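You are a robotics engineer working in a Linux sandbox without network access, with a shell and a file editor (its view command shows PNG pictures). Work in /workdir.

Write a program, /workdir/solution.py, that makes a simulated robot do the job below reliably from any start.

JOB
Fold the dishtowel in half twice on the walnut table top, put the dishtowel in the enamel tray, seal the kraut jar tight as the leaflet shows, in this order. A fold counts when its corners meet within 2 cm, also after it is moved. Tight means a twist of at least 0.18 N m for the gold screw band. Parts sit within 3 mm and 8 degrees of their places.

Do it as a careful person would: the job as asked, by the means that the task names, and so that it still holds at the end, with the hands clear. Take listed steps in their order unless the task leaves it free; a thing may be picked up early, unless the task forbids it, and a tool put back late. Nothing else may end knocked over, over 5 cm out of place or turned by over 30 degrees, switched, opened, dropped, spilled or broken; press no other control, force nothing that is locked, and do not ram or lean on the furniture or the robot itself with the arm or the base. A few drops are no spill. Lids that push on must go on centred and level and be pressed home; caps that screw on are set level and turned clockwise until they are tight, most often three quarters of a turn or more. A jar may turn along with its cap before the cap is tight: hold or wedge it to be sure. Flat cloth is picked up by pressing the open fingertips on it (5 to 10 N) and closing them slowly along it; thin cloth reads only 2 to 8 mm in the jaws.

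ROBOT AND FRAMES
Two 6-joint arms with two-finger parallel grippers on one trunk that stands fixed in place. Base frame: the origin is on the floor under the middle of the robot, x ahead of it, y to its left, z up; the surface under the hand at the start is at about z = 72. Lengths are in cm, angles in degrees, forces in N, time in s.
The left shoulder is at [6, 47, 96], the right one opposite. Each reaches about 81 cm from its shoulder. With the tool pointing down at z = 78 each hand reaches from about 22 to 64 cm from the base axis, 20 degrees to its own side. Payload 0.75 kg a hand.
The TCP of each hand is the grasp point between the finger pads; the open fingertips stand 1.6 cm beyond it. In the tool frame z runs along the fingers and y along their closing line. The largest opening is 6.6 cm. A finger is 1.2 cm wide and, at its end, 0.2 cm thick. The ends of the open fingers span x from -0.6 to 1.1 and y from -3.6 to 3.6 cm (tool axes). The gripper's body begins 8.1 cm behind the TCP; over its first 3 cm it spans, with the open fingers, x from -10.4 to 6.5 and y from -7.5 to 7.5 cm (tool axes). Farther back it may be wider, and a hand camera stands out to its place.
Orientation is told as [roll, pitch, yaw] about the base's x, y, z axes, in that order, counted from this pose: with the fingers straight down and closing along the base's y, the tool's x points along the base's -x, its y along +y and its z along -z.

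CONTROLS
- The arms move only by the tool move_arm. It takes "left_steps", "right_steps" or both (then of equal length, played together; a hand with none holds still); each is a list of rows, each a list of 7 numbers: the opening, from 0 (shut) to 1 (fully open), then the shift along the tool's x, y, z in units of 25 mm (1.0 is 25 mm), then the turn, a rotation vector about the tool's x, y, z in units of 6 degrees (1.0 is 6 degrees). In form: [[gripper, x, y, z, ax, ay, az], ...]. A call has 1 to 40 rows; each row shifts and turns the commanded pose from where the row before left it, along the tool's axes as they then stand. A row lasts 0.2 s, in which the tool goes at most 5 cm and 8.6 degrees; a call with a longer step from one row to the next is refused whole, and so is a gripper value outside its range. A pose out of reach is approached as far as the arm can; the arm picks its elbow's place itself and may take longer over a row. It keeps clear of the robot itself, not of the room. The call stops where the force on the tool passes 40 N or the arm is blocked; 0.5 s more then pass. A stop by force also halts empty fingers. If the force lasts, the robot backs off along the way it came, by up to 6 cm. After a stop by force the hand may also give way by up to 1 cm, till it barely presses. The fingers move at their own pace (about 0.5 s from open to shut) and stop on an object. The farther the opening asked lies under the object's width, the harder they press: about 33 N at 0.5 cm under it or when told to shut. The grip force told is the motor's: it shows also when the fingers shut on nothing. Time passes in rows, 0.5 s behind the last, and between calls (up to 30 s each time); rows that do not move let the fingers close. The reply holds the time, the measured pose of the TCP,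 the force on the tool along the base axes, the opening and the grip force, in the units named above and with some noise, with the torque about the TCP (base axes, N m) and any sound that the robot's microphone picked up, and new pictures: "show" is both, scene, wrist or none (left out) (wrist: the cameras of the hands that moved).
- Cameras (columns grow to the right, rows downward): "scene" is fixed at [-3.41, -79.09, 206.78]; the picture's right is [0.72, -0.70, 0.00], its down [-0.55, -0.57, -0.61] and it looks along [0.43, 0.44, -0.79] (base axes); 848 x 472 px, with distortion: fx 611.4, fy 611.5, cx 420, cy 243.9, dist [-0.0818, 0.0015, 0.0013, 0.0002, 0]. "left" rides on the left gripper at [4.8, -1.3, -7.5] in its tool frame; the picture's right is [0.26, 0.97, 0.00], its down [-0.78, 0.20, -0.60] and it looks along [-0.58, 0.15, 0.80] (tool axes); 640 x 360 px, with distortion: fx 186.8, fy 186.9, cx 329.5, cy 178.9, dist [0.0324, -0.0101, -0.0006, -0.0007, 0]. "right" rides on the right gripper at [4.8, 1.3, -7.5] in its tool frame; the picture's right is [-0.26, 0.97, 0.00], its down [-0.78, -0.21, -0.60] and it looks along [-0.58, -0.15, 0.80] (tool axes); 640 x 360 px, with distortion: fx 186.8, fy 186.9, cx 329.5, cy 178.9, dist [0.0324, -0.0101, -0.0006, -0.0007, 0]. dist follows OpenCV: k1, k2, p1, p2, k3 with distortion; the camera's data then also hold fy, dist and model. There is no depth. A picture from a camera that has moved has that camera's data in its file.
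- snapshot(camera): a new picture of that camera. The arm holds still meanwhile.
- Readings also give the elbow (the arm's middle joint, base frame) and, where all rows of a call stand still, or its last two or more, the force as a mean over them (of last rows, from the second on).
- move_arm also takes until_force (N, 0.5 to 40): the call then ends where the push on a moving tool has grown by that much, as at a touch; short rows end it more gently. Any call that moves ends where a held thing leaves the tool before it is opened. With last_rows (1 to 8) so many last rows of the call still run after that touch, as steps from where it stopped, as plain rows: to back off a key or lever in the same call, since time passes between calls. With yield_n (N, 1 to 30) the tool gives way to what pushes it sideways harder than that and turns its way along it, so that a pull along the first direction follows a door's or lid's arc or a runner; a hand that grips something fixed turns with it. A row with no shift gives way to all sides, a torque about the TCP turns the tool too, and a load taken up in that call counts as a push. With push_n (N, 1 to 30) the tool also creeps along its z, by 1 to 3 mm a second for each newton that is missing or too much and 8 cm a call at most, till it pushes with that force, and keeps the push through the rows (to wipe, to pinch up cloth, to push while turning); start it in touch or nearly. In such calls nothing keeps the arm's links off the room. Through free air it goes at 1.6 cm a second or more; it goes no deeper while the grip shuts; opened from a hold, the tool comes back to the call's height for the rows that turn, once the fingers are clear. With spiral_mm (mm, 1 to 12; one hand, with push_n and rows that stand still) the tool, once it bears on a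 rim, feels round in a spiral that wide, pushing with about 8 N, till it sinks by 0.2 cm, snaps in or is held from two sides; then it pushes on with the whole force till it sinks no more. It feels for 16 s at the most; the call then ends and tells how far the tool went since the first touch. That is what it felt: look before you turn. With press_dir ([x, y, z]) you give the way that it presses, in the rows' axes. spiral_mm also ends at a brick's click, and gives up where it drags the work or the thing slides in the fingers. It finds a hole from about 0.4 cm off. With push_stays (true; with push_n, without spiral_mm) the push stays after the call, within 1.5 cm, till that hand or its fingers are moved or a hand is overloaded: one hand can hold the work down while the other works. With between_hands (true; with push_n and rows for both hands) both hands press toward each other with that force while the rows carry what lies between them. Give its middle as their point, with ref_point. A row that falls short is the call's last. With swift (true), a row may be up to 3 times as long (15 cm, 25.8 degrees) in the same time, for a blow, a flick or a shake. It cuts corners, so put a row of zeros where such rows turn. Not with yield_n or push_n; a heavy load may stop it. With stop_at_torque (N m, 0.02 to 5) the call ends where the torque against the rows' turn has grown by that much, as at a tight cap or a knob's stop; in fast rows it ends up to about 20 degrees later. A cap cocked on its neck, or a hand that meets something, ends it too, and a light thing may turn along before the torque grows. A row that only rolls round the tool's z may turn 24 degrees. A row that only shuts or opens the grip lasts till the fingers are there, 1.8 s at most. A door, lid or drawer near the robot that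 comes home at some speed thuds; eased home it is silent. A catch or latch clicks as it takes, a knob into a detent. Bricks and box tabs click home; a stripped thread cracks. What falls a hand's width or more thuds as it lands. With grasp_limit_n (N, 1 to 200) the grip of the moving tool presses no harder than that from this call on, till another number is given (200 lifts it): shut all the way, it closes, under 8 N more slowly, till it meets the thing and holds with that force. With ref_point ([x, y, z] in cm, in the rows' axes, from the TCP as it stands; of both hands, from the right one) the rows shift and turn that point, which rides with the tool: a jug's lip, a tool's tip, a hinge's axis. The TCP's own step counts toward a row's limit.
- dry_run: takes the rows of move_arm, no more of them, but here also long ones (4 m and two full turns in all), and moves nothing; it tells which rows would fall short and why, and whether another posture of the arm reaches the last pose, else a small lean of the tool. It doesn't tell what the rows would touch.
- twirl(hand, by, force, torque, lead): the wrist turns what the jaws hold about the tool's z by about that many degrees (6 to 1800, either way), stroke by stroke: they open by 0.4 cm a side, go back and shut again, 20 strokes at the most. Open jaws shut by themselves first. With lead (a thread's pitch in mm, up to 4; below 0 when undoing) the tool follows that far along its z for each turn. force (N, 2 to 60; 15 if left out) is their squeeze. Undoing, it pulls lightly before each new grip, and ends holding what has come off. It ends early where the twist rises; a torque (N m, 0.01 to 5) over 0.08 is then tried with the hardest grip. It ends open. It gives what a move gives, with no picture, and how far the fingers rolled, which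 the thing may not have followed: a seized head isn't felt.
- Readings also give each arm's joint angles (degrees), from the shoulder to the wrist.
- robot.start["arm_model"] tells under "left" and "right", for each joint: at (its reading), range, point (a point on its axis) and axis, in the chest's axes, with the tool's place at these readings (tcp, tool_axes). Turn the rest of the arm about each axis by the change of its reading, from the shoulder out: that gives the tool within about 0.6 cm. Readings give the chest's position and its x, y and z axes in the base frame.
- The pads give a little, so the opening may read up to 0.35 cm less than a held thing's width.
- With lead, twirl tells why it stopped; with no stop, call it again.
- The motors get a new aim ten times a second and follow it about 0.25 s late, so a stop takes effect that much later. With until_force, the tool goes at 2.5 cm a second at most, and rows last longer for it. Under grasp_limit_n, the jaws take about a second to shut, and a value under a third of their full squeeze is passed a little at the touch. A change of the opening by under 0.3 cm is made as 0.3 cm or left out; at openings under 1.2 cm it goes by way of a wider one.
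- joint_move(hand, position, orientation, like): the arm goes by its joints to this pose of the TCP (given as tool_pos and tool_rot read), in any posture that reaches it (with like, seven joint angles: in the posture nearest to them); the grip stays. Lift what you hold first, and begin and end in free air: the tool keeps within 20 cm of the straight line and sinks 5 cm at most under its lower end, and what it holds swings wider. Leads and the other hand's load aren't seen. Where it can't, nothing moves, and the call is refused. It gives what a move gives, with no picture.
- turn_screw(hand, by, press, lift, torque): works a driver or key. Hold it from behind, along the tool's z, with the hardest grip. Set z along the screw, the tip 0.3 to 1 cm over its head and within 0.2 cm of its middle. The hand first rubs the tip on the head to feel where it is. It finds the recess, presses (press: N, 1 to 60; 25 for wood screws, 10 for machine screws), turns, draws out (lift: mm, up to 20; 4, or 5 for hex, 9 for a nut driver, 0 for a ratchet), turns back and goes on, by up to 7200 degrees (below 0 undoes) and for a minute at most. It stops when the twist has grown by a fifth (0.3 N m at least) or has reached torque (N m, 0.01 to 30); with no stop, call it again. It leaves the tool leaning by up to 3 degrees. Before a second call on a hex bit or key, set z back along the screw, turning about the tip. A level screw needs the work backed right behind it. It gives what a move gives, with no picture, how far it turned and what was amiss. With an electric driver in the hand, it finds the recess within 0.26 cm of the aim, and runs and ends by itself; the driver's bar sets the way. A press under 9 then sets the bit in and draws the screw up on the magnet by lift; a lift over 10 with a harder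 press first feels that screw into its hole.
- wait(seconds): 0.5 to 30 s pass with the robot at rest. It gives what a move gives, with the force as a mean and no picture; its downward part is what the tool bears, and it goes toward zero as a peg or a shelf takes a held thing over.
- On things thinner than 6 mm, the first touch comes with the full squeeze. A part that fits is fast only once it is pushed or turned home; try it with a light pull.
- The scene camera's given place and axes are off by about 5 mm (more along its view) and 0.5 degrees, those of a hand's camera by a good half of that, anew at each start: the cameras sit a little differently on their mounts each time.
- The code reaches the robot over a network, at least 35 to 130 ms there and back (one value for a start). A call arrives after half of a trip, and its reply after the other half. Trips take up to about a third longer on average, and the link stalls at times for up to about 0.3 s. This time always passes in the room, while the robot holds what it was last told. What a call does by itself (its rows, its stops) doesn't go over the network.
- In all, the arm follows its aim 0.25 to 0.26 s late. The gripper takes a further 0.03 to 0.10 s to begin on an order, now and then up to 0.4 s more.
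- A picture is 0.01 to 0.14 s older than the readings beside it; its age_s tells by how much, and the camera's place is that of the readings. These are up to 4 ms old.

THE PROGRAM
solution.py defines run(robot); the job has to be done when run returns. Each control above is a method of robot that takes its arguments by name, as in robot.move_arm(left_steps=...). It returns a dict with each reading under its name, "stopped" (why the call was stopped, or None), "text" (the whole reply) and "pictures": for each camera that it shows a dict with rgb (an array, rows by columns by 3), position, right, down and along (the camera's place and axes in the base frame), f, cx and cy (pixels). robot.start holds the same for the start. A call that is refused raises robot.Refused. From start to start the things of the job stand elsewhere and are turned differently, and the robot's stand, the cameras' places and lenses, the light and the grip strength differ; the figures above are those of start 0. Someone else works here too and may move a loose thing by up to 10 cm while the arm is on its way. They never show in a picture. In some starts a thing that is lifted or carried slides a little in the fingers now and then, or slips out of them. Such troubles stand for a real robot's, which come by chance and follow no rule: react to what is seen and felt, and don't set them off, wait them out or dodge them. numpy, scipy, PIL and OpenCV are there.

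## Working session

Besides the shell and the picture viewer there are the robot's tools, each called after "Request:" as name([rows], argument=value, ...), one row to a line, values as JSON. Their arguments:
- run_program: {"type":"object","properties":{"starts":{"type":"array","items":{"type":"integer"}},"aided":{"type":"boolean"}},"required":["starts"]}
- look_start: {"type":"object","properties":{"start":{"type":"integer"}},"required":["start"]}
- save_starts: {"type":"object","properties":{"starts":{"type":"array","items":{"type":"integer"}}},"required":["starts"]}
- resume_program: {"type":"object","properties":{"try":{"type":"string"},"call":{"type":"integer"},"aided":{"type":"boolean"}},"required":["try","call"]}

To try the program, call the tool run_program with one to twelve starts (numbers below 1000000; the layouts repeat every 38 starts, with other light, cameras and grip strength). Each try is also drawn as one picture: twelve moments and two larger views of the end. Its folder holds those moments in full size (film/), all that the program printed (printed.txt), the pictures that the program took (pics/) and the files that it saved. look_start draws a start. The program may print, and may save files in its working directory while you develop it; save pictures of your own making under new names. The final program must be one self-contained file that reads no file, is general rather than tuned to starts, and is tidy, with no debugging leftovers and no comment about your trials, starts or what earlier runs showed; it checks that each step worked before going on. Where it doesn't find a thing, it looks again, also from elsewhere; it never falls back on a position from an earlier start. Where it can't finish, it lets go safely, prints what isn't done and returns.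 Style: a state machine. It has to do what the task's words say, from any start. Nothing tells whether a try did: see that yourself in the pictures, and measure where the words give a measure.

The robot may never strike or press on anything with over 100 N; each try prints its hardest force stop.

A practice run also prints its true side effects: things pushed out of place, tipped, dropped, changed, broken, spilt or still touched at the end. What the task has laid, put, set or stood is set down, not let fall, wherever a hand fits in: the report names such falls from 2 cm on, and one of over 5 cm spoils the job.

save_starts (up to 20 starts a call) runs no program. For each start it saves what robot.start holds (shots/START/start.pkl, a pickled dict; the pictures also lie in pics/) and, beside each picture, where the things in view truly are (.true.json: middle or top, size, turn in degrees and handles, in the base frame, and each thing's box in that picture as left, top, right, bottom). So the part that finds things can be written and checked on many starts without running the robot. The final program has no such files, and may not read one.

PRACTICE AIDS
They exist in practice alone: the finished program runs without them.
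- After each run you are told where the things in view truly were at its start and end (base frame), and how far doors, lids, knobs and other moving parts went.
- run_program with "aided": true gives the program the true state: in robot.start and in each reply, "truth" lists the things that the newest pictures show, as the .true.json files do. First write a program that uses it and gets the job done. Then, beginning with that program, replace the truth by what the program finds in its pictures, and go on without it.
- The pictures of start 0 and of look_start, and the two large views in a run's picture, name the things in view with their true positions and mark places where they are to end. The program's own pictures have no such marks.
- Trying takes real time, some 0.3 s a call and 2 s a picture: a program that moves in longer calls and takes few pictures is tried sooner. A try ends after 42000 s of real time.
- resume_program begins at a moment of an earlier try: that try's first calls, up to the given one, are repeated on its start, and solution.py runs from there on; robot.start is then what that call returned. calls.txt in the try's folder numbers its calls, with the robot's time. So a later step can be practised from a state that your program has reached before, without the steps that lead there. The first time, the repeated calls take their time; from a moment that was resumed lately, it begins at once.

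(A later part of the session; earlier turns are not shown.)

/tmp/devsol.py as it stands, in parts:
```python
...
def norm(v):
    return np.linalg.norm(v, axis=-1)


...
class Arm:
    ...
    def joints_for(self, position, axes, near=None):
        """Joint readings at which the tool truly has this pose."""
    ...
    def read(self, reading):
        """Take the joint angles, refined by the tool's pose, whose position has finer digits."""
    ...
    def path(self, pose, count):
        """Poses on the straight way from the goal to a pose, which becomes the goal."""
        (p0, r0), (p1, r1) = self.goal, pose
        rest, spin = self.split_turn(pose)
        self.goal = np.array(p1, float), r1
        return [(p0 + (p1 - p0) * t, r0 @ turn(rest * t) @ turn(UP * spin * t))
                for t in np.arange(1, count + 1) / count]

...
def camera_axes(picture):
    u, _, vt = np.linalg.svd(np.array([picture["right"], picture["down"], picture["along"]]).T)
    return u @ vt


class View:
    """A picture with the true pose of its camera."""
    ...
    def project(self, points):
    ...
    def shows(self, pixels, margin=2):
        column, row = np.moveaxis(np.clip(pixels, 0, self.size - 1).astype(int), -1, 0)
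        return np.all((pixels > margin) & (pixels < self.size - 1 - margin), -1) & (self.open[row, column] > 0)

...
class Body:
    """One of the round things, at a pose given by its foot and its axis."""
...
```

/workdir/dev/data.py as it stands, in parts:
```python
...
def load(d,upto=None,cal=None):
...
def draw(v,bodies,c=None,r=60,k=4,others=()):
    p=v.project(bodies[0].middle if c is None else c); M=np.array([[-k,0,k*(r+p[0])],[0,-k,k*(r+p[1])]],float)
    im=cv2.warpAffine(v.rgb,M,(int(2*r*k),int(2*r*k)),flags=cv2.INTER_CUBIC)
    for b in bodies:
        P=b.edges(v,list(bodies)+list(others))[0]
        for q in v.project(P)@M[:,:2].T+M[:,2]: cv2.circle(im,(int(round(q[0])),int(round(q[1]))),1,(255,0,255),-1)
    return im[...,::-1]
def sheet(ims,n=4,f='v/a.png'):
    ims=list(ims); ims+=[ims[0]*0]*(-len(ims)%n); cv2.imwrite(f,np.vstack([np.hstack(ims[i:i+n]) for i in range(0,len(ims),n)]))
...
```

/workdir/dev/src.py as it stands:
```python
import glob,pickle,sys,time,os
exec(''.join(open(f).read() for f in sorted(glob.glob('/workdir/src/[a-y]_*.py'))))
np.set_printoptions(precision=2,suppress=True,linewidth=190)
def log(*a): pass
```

```bash
cd /workdir; cat runs/047_start49/log.txt | grep -i chamber | cut -c1-160; for d in runs/03[56]_start*; do if grep -q "] twist" $d/log.txt 2>/dev/null; then echo "== $d"; grep -E "\] (twist|TROUBLE screw|   STOP)" $d/log.txt | grep -A30 -m1 twist | head -16 | sed 's/.*twist //; s/.*STOP/STOP/' | cut -c1-75; fi; done | head -170
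```

```text
[23 t84] chamber [44.  17.9 73.5] lean 86 m0.31 err [-0.27  0.23 -0.13] T90
[92 t266] chamber [44.1 17.9 73.5] lean 95 m0.61 err [-0.17  0.24 -0.1 ] T90
== runs/035_start0
110 6 43 -0.15 -0.32 [-0.42  0.01  0.09] [-7.5  9.5  9.4] 31.0 85.0 [0. 0.]
110 6 -67 -0.11 -0.44 [-0.24  0.29  0.04] [ 1.2 -1.7  2.6] -79.0 84.0 [-0.1
93.17857895688412 6 -160 -0.19 -0.72 [0.04 0.45 0.15] [ 5.9 -5.6 12.5] -172
60 6 95 -0.1 -0.7 [0.08 0.3  0.08] [ 2.9 -3.7 16.6] 128.0 83.0 [0. 0.] z10.
60 6 35 -0.06 -0.77 [-0.17  0.2   0.07] [-4.9  7.1 12.5] 68.0 83.0 [0. 0.] 
60 6 -24 -0.06 -0.84 [0.12 0.34 0.14] [ 2.8 -2.9 18.3] 8.0 83.0 [0. 0.] z10
60 6 -83 -0.09 -0.95 [0.15 0.11 0.4 ] [-6.5  6.6 12.4] -51.0 78.0 [0. 0.] z
15 12 -98 -0.2 -1.16 [0.21 0.3  0.56] [ 2.8 -2.6 22.1] -62.0 68.0 [0. 0.] z
STOP stopped in row 8 (left hand): the force on the tool passed its limit a
== runs/035_start1
110 6 37 -0.14 -0.37 [ 0.18 -0.09  0.05] [-5.5  6.3 11.8] -94.0 77.0 [0.  0
110 6 -73 -0.15 -0.55 [-0.25  0.1   0.09] [-9.9 11.8 11.1] 155.0 77.0 [0. 0
86.79342009207336 6 -160 -0.13 -0.69 [0.3  0.35 0.06] [ 6.2 -7.3 18.6] 69.0
60 6 93 -0.08 -0.62 [0.21 0.01 0.07] [-1.1  1.3 15.5] 9.0 77.0 [0. 0.] z10.
60 6 33 -0.04 -0.68 [0.23 0.2  0.09] [ 3.9 -4.6 17.9] -51.0 77.0 [0. 0.] z1
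60 6 -26 -0.1 -0.78 [0.43 0.16 0.08] [-2.2  3.2 14.3] -111.0 77.0 [0. 0.] z
60 6 -86 -0.08 -0.87 [0.4  0.33 0.33] [ 3.4 -4.4 17.9] -170.0 76.0 [0. 0.] 
15 12 -100 -0.14 -1.02 [ 0.11 -0.13  0.43] [-3.   4.8 19.4] 177.0 64.0 [0. 
== runs/035_start11
110 6 40 -0.19 -0.45 [-0.14  0.03  0.02] [-2.9  4.4 11.8] 130.0 -81.0 [0. 0
110 6 -70 -0.27 -0.77 [0.02 0.33 0.11] [-2.8  5.5 14.5] 21.0 -82.0 [0. 0.] 
89.80712793694752 6 -160 -0.12 -0.91 [0.05 0.28 0.08] [-1.4  1.4 12.9] -69.
60 6 96 -0.1 -0.61 [0.11 0.25 0.04] [ 1.8 -2.9 18.6] -129.0 -82.0 [0. 0.] z
60 6 36 -0.07 -0.73 [-0.19  0.16  0.07] [-2.   3.1 16.6] 171.0 -82.0 [ 0.  
60 6 -24 -0.09 -0.89 [0.18 0.61 0.11] [ 1.6  0.2 17.2] 112.0 -82.0 [0. 0.] 
60 6 -84 -0.09 -0.99 [0.21 0.16 0.04] [-4.2  4.1 13.7] 51.0 -82.0 [0. 0.] z
60 6 -144 -0.09 -1.08 [-0.44 -0.17  0.03] [-8.9 14.3 12.2] -8.0 -82.0 [0. 0
60 6 97 -0.24 -1.11 [0.01 0.16 0.42] [ 2.4 -2.3 14.4] -62.0 -109.0 [0. 0.] 
15 12 82 -0.42 -1.75 [0.28 0.21 0.42] [ 4.3 -9.4 20.5] -71.0 -118.0 [0. 0.]
[258 t502] TROUBLE screw the fingers have slid on the band
60 6 97 -0.3 -1.07 [-0.35 -0.13  0.35] [-7.5 12.3 10.7] -126.0 -173.0 [0. 0
15 12 82 -0.32 -1.49 [0.44 0.22 0.48] [-1.1 -0.9 22.3] -137.0 176.0 [0. 0.]
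STOP stopped in row 8 (left hand): the held thing left the tool; the comman
== runs/035_start3
110 6 36 -0.12 -0.43 [-0.08  0.19  0.08] [-3.7  3.3  8.1] 166.0 164.0 [0. 0
110 6 -74 -0.19 -0.66 [ 0.32  0.43 -0.03] [ 3.7 -4.7 18.3] 56.0 164.0 [0. 0
86.27631215727618 6 -160 -0.18 -0.87 [0.21 0.31 0.07] [ 2.5 -3.3 20.6] -30.
60 6 92 -0.17 -0.68 [-0.11 -0.28 -0.01] [-6.1  5.1 13.3] -90.0 164.0 [0. 0.
60 6 32 -0.06 -0.75 [ 0.11 -0.01  0.07] [-8.   5.8 14.6] -150.0 164.0 [0. 0
60 6 -28 -0.06 -0.94 [0.08 0.01 0.07] [ 2.  -1.5 16.3] 150.0 164.0 [0. 0.] 
60 6 -87 -0.06 -1.01 [0.22 0.21 0.3 ] [-3.2  3.  14.4] 90.0 164.0 [0. 0.] z
15 12 -101 -0.48 -1.67 [0.21 0.24 0.42] [ 6.  -5.3 19.5] 79.0 154.0 [0. 0.]
[236 t466] TROUBLE screw the fingers have slid on the band
60 6 93 -0.25 -1.07 [0.02 0.11 0.31] [-1.7  1.  13. ] 22.0 97.0 [0. 0.] z10
15 12 79 -0.5 -1.66 [0.19 0.16 0.42] [ 2.5 -2.9 19.7] 10.0 86.0 [0. 0.] z10
[251 t489] TROUBLE screw the fingers have slid on the band
60 6 93 -0.22 -1.07 [0.26 0.18 0.25] [-5.2  2.6 13.2] -45.0 30.0 [0. 0.] z1
15 12 78 -0.35 -1.63 [0.05 0.07 0.4 ] [ 0.8 -1.3 18.8] -58.0 18.0 [0. 0.] z
[265 t508] TROUBLE screw the fingers have slid on the band
60 6 93 -0.26 -1.08 [ 0.   -0.05  0.34] [-6.1  4.8 11.4] -113.0 -37.0 [0. 0
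== runs/035_start7
110 6 45 -0.14 -0.66 [0.3  0.19 0.01] [-1.4  1.7  8.9] -136.0 -3.0 [0. 0.] 
110 6 -66 -0.25 -1.03 [-0.08 -0.09  0.05] [-1.8 -0.6 14.1] 115.0 -3.0 [0. 0
94.17017704063336 6 -160 -0.25 -1.36 [0.26 0.27 0.09] [ 2.5 -1.7 14.8] 21.0
60 6 99 -0.1 -0.73 [-0.07 -0.04  0.04] [-5.3  4.2 13.5] -38.0 -3.0 [0. 0.] 
60 6 38 -0.07 -0.83 [ 0.09 -0.06  0.06] [-6.5  6.1 12.2] -99.0 -3.0 [0. 0.]
60 6 -22 -0.08 -1.16 [0.33 0.03 0.01] [ 1.4 -0.9 11.9] -159.0 -3.0 [0. 0.] 
60 6 -81 -0.15 -1.36 [0.22 0.12 0.27] [-5.   4.6 12.3] 143.0 -9.0 [0. 0.] z
STOP stopped in row 4 (left hand): the torque grew by the amount asked; the
15 12 -94 -0.02 -1.89 [ 0.08  0.18 -0.23] [ 4.5 -4.   4.8] 136.0 -16.0 [0. 
[228 t456] TROUBLE screw the fingers have slid on the band
60 6 99 -0.25 -1.24 [-0.2  -0.26  0.29] [-6.5  6.1 10.2] 86.0 -66.0 [0. 0.]
15 12 85 -0.29 -1.73 [0.3  0.04 0.41] [10.6 -9.3 19.6] 73.0 -79.0 [0. 0.] z
[244 t479] TROUBLE screw the fingers have slid on the band
60 6 100 -0.32 -1.26 [0.2  0.27 0.38] [ 1.8 -1.5 14.1] 20.0 -132.0 [0. 0.] 
15 12 85 0.04 -1.88 [-0.45 -0.53  0.4 ] [ 0.1  1.  18.7] 6.0 -145.0 [0. 0.]
[261 t502] TROUBLE screw the fingers have slid on the band
== runs/036_start15
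110 6 40 -0.13 -0.5 0.0 8.1 -77.0 -95.0 [0.  0.1] z10.9 T0
110 6 -70 -0.14 -0.67 0.08 11.8 173.0 -95.0 [0. 0.] z10.7 T0
90 6 -160 -0.08 -0.75 0.05 7.4 83.0 -95.0 [0. 0.] z10.7 T0
60 6 95 -0.15 -0.78 0.04 14.1 26.0 -95.0 [0. 0.] z10.6 T0
60 6 35 -0.05 -0.85 -0.01 15.3 -33.0 -95.0 [0. 0.] z10.5 T0
60 6 -25 -0.09 -0.97 0.03 16.4 -93.0 -95.0 [0. 0.] z10.5 T0
60 6 -85 -0.1 -1.09 0.26 16.3 -152.0 -95.0 [0. 0.] z10.4 T0
15 11 141 -0.27 -1.23 0.38 19.2 -166.0 -108.0 [0. 0.] z10.4 T0
STOP stopped in row 11 (left hand): the force on the tool passed its limit 
STOP stopped in row 9 (left hand): the force on the tool passed its limit a
== runs/036_start17
110 6 44 -0.13 -0.4 0.04 9.9 -105.0 165.0 [0. 0.] z10.9 T0
110 6 -66 -0.11 -0.66 0.12 13.5 145.0 164.0 [0. 0.] z10.7 T0
94 6 -160 -0.12 -0.79 0.12 16.3 51.0 164.0 [0. 0.] z10.6 T0
60 6 95 -0.14 -0.71 0.08 15.7 -8.0 164.0 [0. 0.] z10.6 T0
60 6 34 -0.06 -0.79 0.08 17.2 -69.0 164.0 [0. 0.] z10.5 T0
60 6 -25 -0.07 -0.86 0.1 13.1 -129.0 164.0 [0. 0.] z10.4 T0
60 6 -84 -0.1 -1.07 0.37 14.5 173.0 158.0 [0. 0.] z10.4 T0
15 11 140 -0.62 -2.09 0.24 11.4 165.0 149.0 [0. 0.] z10.4 T0
[232 t485] TROUBLE screw the fingers have slid off the band
STOP stopped in row 4 (left hand): the torque grew by the amount asked; the
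15 11 145 -0.09 -0.92 -0.19 3.2 156.0 141.0 [0. 0.] z10.4 T0
STOP stopped in row 10 (left hand): the force on the tool passed its limit 
STOP stopped in row 9 (left hand): the force on the tool passed its limit a
== runs/036_start21
110 6 56 -0.17 -0.49 0.07 11.0 -165.0 -76.0 [0. 0.] z10.9 T0
110 6 -54 -0.18 -0.68 0.11 14.9 84.0 -76.0 [0. 0.] z10.7 T0
106 6 -160 -0.19 -0.89 0.15 12.5 -23.0 -76.0 [0. 0.] z10.6 T0
60 6 101 -0.03 -0.58 0.05 14.0 -83.0 -77.0 [0. 0.] z10.6 T0
60 6 40 -0.1 -0.69 0.07 21.5 -143.0 -77.0 [0. 0.] z10.5 T0
60 6 -20 -0.07 -0.76 0.15 18.4 157.0 -77.0 [0. 0.] z10.4 T0
60 6 -79 -0.09 -0.86 0.34 15.9 98.0 -98.0 [0. 0.] z10.4 T0
15 11 147 -0.43 -1.22 0.55 18.7 86.0 -110.0 [0. 0.] z10.4 T0
STOP stopped in row 11 (left hand): the force on the tool passed its limit 
STOP stopped in row 10 (left hand): the force on the tool passed its limit 
== runs/036_start26
110 6 45 -0.15 -0.3 0.01 9.3 178.0 81.0 [0. 0.] z10.9 T0
110 6 -65 -0.14 -0.45 0.09 13.7 68.0 81.0 [0. 0.] z10.7 T0
95 6 -160 -0.09 -0.55 0.06 14.0 -27.0 81.0 [0.1 0. ] z10.6 T0
60 6 93 -0.07 -0.57 0.07 14.9 -88.0 78.0 [0. 0.] z10.6 T0
60 6 33 -0.08 -0.66 0.09 16.9 -148.0 78.0 [0. 0.] z10.5 T0
60 6 -27 -0.12 -0.8 0.15 15.8 152.0 78.0 [0. 0.] z10.4 T0
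15 11 139 -0.04 -0.96 0.12 20.2 137.0 78.0 [0. 0.] z10.4 T0
15 15 123 -0.11 -1.47 0.1 21.8 122.0 78.0 [0. 0.] z10.4 T0
STOP stopped in row 3 (left hand): the torque grew by the amount asked; the
15 18 122 -0.01 -2.25 -0.13 2.0 120.0 76.0 [0. 0.] z10.4 T0
[252 t543] TROUBLE screw the fingers have slid off the band
15 11 138 -0.02 -0.73 0.09 10.8 106.0 77.0 [0. 0.] z10.4 T0
15 15 123 -0.17 -1.83 0.17 16.1 99.0 72.0 [0.  0.1] z10.4 T0
STOP stopped in row 3 (left hand): the torque grew by the amount asked; the
15 18 121 -0.02 -2.31 -0.2 2.0 97.0 73.0 [0. 0.] z10.4 T0
[271 t566] TROUBLE screw the fingers have slid off the band
== runs/036_start29
110 6 49 -0.16 -0.38 0.09 11.5 -32.0 20.0 [0. 0.] z10.9 T0
110 6 -60 -0.13 -0.56 0.16 6.3 -142.0 14.0 [0. 0.] z10.8 T0
100 6 -160 -0.13 -0.68 0.04 11.3 118.0 14.0 [0. 0.] z10.6 T0
60 6 93 -0.24 -0.74 0.02 13.4 61.0 14.0 [0. 0.] z10.6 T0
60 6 33 -0.15 -0.97 0.16 15.8 3.0 14.0 [0. 0.] z10.5 T0
60 6 -27 -0.17 -1.18 0.15 16.1 -56.0 14.0 [0. 0.] z10.5 T0
60 6 -86 -0.11 -1.31 0.33 11.0 -115.0 12.0 [0. 0.] z10.4 T0
15 11 139 -0.33 -1.43 0.44 15.2 -129.0 -1.0 [0. 0.] z10.4 T0
STOP stopped in row 11 (left hand): the force on the tool passed its limit 
STOP stopped in row 9 (left hand): the force on the tool passed its limit a
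== runs/036_start33
110 6 41 -0.12 -0.5 0.16 6.4 -129.0 -90.0 [0. 0.] z10.9 T0
110 6 -70 -0.19 -0.72 0.04 16.4 122.0 -90.0 [0. 0.] z10.7 T0
90 6 -160 -0.14 -0.87 0.08 16.7 31.0 -90.0 [0. 0.] z10.6 T0
60 6 91 -0.1 -0.61 0.03 19.2 -28.0 -89.0 [0. 0.] z10.6 T0
60 6 31 -0.05 -0.68 0.05 16.3 -88.0 -89.0 [0. 0.] z10.5 T0
60 6 -29 -0.09 -0.77 0.06 22.3 -148.0 -90.0 [0. 0.] z10.5 T0
60 6 -87 -0.06 -0.86 0.4 17.7 153.0 -92.0 [0. 0.] z10.4 T0
15 11 137 -0.76 -1.85 0.32 14.8 150.0 -95.0 [0. 0.] z10.4 T0
STOP stopped in row 3 (left hand): the torque grew by the amount asked; the
15 15 132 -0.01 -2.21 -0.14 3.3 146.0 -100.0 [0. 0.] z10.4 T0
[348 t666] TROUBLE screw the fingers have slid off the band
STOP stopped in row 3 (left hand): the torque grew by the amount asked; the
15 11 143 -0.11 -1.03 -0.23 1.7 139.0 -106.0 [0. 0.] z10.4 T0
STOP stopped in row 11 (left hand): the force on the tool passed its limit 
STOP stopped in row 10 (left hand): the force on the tool passed its limit 
== runs/036_start39
110 6 38 -0.15 -0.43 0.02 10.4 -96.0 75.0 [0. 0.] z10.9 T0
110 6 -72 -0.14 -0.61 0.05 15.3 155.0 75.0 [0. 0.] z10.7 T0
88 6 -160 -0.12 -0.76 0.1 12.9 67.0 75.0 [0. 0.] z10.7 T0
60 6 93 -0.1 -0.62 0.05 16.0 8.0 75.0 [0. 0.] z10.6 T0
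60 6 33 -0.07 -0.72 0.1 16.7 -52.0 75.0 [0. 0.] z10.5 T0
60 6 -27 -0.1 -0.83 0.08 13.0 -112.0 75.0 [0. 0.] z10.5 T0
60 6 -86 -0.04 -0.9 0.3 14.4 -171.0 75.0 [0. 0.] z10.4 T0
15 11 139 -0.7 -1.69 0.24 14.5 -177.0 69.0 [0. 0.] z10.4 T0
STOP stopped in row 3 (left hand): the torque grew by the amount asked; the
15 15 131 0.04 -2.18 -0.13 2.7 179.0 66.0 [0. 0.] z10.4 T0
[266 t553] TROUBLE screw the fingers have slid off the band
STOP stopped in row 4 (left hand): the torque grew by the amount asked; the
15 11 144 -0.18 -1.11 -0.29 2.4 173.0 60.0 [0. 0.] z10.4 T0
STOP stopped in row 12 (left hand): the force on the tool passed its limit 
STOP stopped in row 9 (left hand): the force on the tool passed its limit a
```

```bash
cd /workdir; cat dev/data.py; sed -n 1,50p src/e_scene.py | grep -n -E "SURE|AREA"; sed -n 135,175p src/b_view.py; ls runs/046_start49/pics | grep left.png | tail -48 | tr '\n' ' '
```

```text
exec(open('/workdir/dev/src.py').read())
NAMES=dict(weight='stoneware pickle weight',gasket='orange jar gasket',lid='white airlock lid',band='gold screw band',bung='black rubber bung',chamber='clear airlock chamber',bell='green airlock bell',cap='red airlock cap',jar='kraut jar',board='airlock parts board',tray='enamel tray',towel='dishtowel',leaflet='kraut jar leaflet',table='walnut table top')
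SURVEYS={s:f'/workdir/runs/020_start{s}' for s in(0,1,2,7,9,11,15,18,20,22,29,34)}; SURVEYS.update({s:f'/workdir/runs/013_start{s}' for s in(6,8,10,13)}); SURVEYS.update({s:f'/workdir/runs/009_start{s}' for s in(3,4,5,14)})
def load(d,upto=None,cal=None):
    L=pickle.load(open(d+'/log.pkl','rb')); s=int(d.split('start')[-1].split('_')[0]); arms=[Arm(n,L[0][2]) for n in('left','right')]
    f=d+'/cal.pkl' if os.path.exists(d+'/cal.pkl') else f'/workdir/dev/cal/{s}.pkl'
    for a,c in zip(arms,pickle.load(open(f,'rb'))): a.offsets,a.sag,a.mount=c
    views=[];T={}
    for i,e in enumerate(L[:upto]):
        r=e[2]
        for t in r.get('truth') or []: T[t['name']]=t
        if 'left_tool_pos' in r:
            for a in arms: a.read(r)
        for a in arms:
            if a.name in (r.get('pictures') or {}): v=View(r['pictures'][a.name],a); v.call=i; v.T={k:T[n] for k,n in NAMES.items() if n in T}; views.append(v)
    for a in arms:
        if any(v.arm is a for v in views): balance_white(a,views[:30])
    return arms,views,{k:T[n] for k,n in NAMES.items() if n in T}
def draw(v,bodies,c=None,r=60,k=4,others=()):
    p=v.project(bodies[0].middle if c is None else c); M=np.array([[-k,0,k*(r+p[0])],[0,-k,k*(r+p[1])]],float)
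    im=cv2.warpAffine(v.rgb,M,(int(2*r*k),int(2*r*k)),flags=cv2.INTER_CUBIC)
    for b in bodies:
        P=b.edges(v,list(bodies)+list(others))[0]
        for q in v.project(P)@M[:,:2].T+M[:,2]: cv2.circle(im,(int(round(q[0])),int(round(q[1]))),1,(255,0,255),-1)
    return im[...,::-1]
def sheet(ims,n=4,f='v/a.png'):
    ims=list(ims); ims+=[ims[0]*0]*(-len(ims)%n); cv2.imwrite(f,np.vstack([np.hstack(ims[i:i+n]) for i in range(0,len(ims),n)]))
def profile(pairs,r1,z0,z1,st=.02,others=()):
    """pairs: (body, view). mean edginess over (r,z) on the half facing the eye and the far half"""
    R=np.arange(.1,r1,st);Z=np.arange(z1,z0,-st); acc=np.zeros((2,len(Z),len(R))); n=acc*0
    for b,v in pairs:
        f=unit(np.cross(b.axis,np.cross(v.eye-b.foot,b.axis))); s=np.cross(b.axis,f)
        for th in np.arange(0,6.28,.2):
            P=b.foot+Z[:,None,None]*b.axis+R[None,:,None]*(np.cos(th)*f+np.sin(th)*s); px,nn=v.normals(P,np.cos(th)*s-np.sin(th)*f)
            ok=v.shows(px); k=int(np.cos(th)<0); e=v.edginess(px,nn); acc[k]+=np.minimum(e/(1-e),5)*ok; n[k]+=ok
    return acc/(n+1),R,Z
def show_profile(pairs,r1,z0,z1,st=.02,k=2):
    A,R,Z=profile(pairs,r1,z0,z1,st); A=A/A.max((1,2),keepdims=True); im=np.stack([A[0],(A[0]*A[1])**.5,A[1]],-1)**1.5
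    im=cv2.resize((im*255).astype(np.uint8),None,fx=k,fy=k,interpolation=cv2.INTER_CUBIC)
    for ring in pairs[0][0].rings:
        for r in ring[:2]:
            for z in ring[2:]: cv2.circle(im,(int(((r-.1)/st+.5)*k),int(((z1-z)/st+.5)*k)),3,(0,255,255),1)
    return im
8:PARTS_AREA, WHOLE_AREA = ((18, 0), (82, 66)), ((18, -22), (82, 66))
9:SURE = 0.45     # merit from which a body counts as seen

    def likeness(self, material):
        return colour_table()[material][self.shades]

    def sample(self, pixels, image=None):
        image = np.asarray(self.rgb if image is None else image, np.float32)
        grid = pixels.astype(np.float32).reshape(len(pixels), -1, 2)
        values = cv2.remap(image, grid, None, cv2.INTER_LINEAR, borderMode=cv2.BORDER_REPLICATE)
        return values.reshape(pixels.shape[:-1] + image.shape[2:])


def balance_white(arm, views):
    """The grey fingers tell the camera's colour cast."""
    pixels = np.vstack([view.rgb[view.open == 0][::7] for view in views if view.arm is arm]).astype(float)
    pixels = pixels[(pixels.min(1) > 40) & (pixels.max(1) < 235)]
    cast = np.median(pixels / pixels[:, 1:2], 0) / [1.01, 1, 0.98]
    arm.white = cast / cast.max()


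def from_above(views, points, material):
    """How much the views agree that the points are of this material, and how well they are seen."""
    total, seen = np.zeros((2,) + points.shape[:-1])
    for view in views:
        pixels, reach = view.project(points), view.eye - points
        weight = view.shows(pixels) * np.maximum(unit(reach)[..., 2], 0) ** 2 * 20 / norm(reach)
        total += weight * view.sample(pixels, view.likeness(material))
        seen += weight
    return total / (seen + 1e-3), seen


def feature_tracks(views):
    """Features seen in three or more views, as arrays of view, feature, ray in camera axes and colour."""
    sift = cv2.SIFT_create(1500, 3, 0.012, 15)
    pixels, looks, rays = [], [], []
    for view in views:
        grey = (255 * (cv2.cvtColor(view.rgb, cv2.COLOR_RGB2GRAY) / 255) ** 0.6).astype(np.uint8)
        keys, look = sift.detectAndCompute(grey, None)
        pixels.append(np.array([key.pt for key in keys]) - 0.25)
        looks.append(np.sqrt(look / look.sum(1, keepdims=True)))
        rays.append(view.rays(pixels[-1]))
    local = [ray @ view.axes for ray, view in zip(rays, views)]
406_left.png 407_left.png 408_left.png 409_left.png 410_left.png 411_left.png 412_left.png 414_left.png 415_left.png 416_left.png 417_left.png 418_left.png 419_left.png 420_left.png 421_left.png 422_left.png 423_left.png 424_left.png 425_left.png 427_left.png 428_left.png 430_left.png 435_left.png 436_left.png 437_left.png 438_left.png 439_left.png 440_left.png 441_left.png 442_left.png 443_left.png 445_left.png 446_left.png 448_left.png 453_left.png 454_left.png 455_left.png 456_left.png 457_left.png 458_left.png 459_left.png 460_left.png 461_left.png 463_left.png 464_left.png 465_left.png 466_left.png 467_left.png 
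```

```bash
cd /workdir; cat > dev/raw.py <<'E'
# views from a clean run's pictures, with the calibration of a dev run of the same start
exec(open('/workdir/dev/data.py').read())
import json,glob
def raw_views(d,dev,nums,side='left',width=6.6):
    arms,views,T=load(dev,30); a=arms[side=='right']; a0=Arm(side,pickle.load(open(dev+'/log.pkl','rb'))[0][2]); out=[]
    for n in nums:
        f=f'{d}/pics/{n:03d}_{side}'
        if not os.path.exists(f+'.png'): continue
        p=json.load(open(f+'.json')); p['rgb']=cv2.imread(f+'.png')[...,::-1]
        axes=camera_axes(p)@a0.mount[1].T; pos=np.array(p['position'])-axes@a0.mount[0]
        a.q=a0.joints_for(pos,axes); a.width=width; v=View(p,a); v.call=n; out.append(v)
    return arms,out,T
E
cat > /tmp/t.py <<'E'
exec(open('/workdir/dev/raw.py').read())
arms,V,T=raw_views('runs/046_start49','runs/047_start49',range(330,470))
c=np.array([44.2,17.8,73.6]); b=Body('chamber',c,X); ims=[]
for v in V:
    d=norm(v.eye-c)
    if d<27 and v.shows(v.project(c[None]))[0]:
        im=draw(v,[b],c,60,2.5); im=cv2.warpAffine(v.rgb,np.array([[-2.5,0,2.5*(60+v.project(c)[0])],[0,-2.5,2.5*(60+v.project(c)[1])]]),(300,300),flags=cv2.INTER_CUBIC)[...,::-1].copy(); cv2.putText(im,f'{v.call} {d:.0f}',(4,14),0,.5,(0,255,255),1); ims.append(im)
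print(len(ims)); sheet(ims[:18],6)
E
python3 /tmp/t.py
```

```text
7
```

View /workdir/v/a.png

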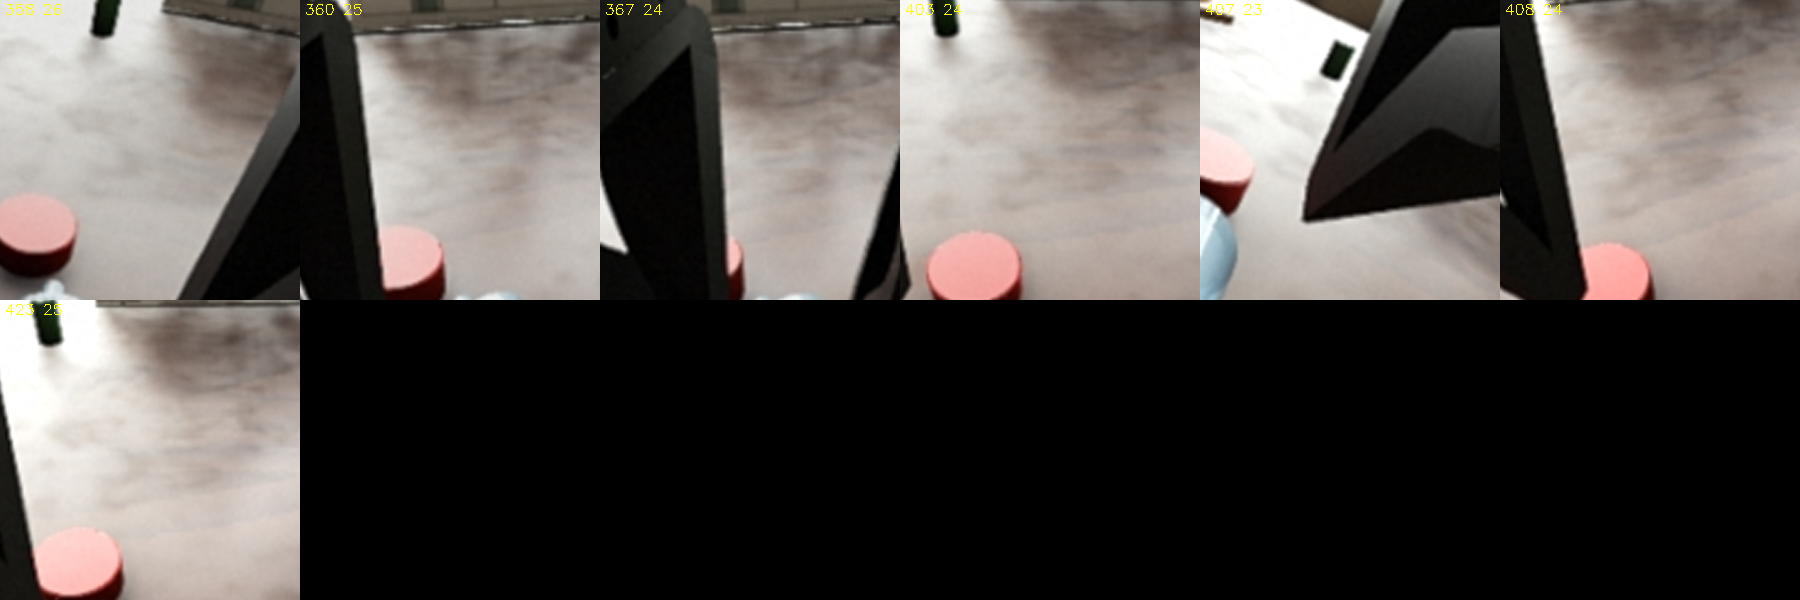

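```bash
cd /workdir; sed -i 's/c=np.array(\[44.2,17.8,73.6\])/c=np.array([31.5,19.5,73.6])/; s/range(330,470)/range(335,470)/; s/d<27/d<30/' /tmp/t.py; python3 /tmp/t.py
```

```text
29
```

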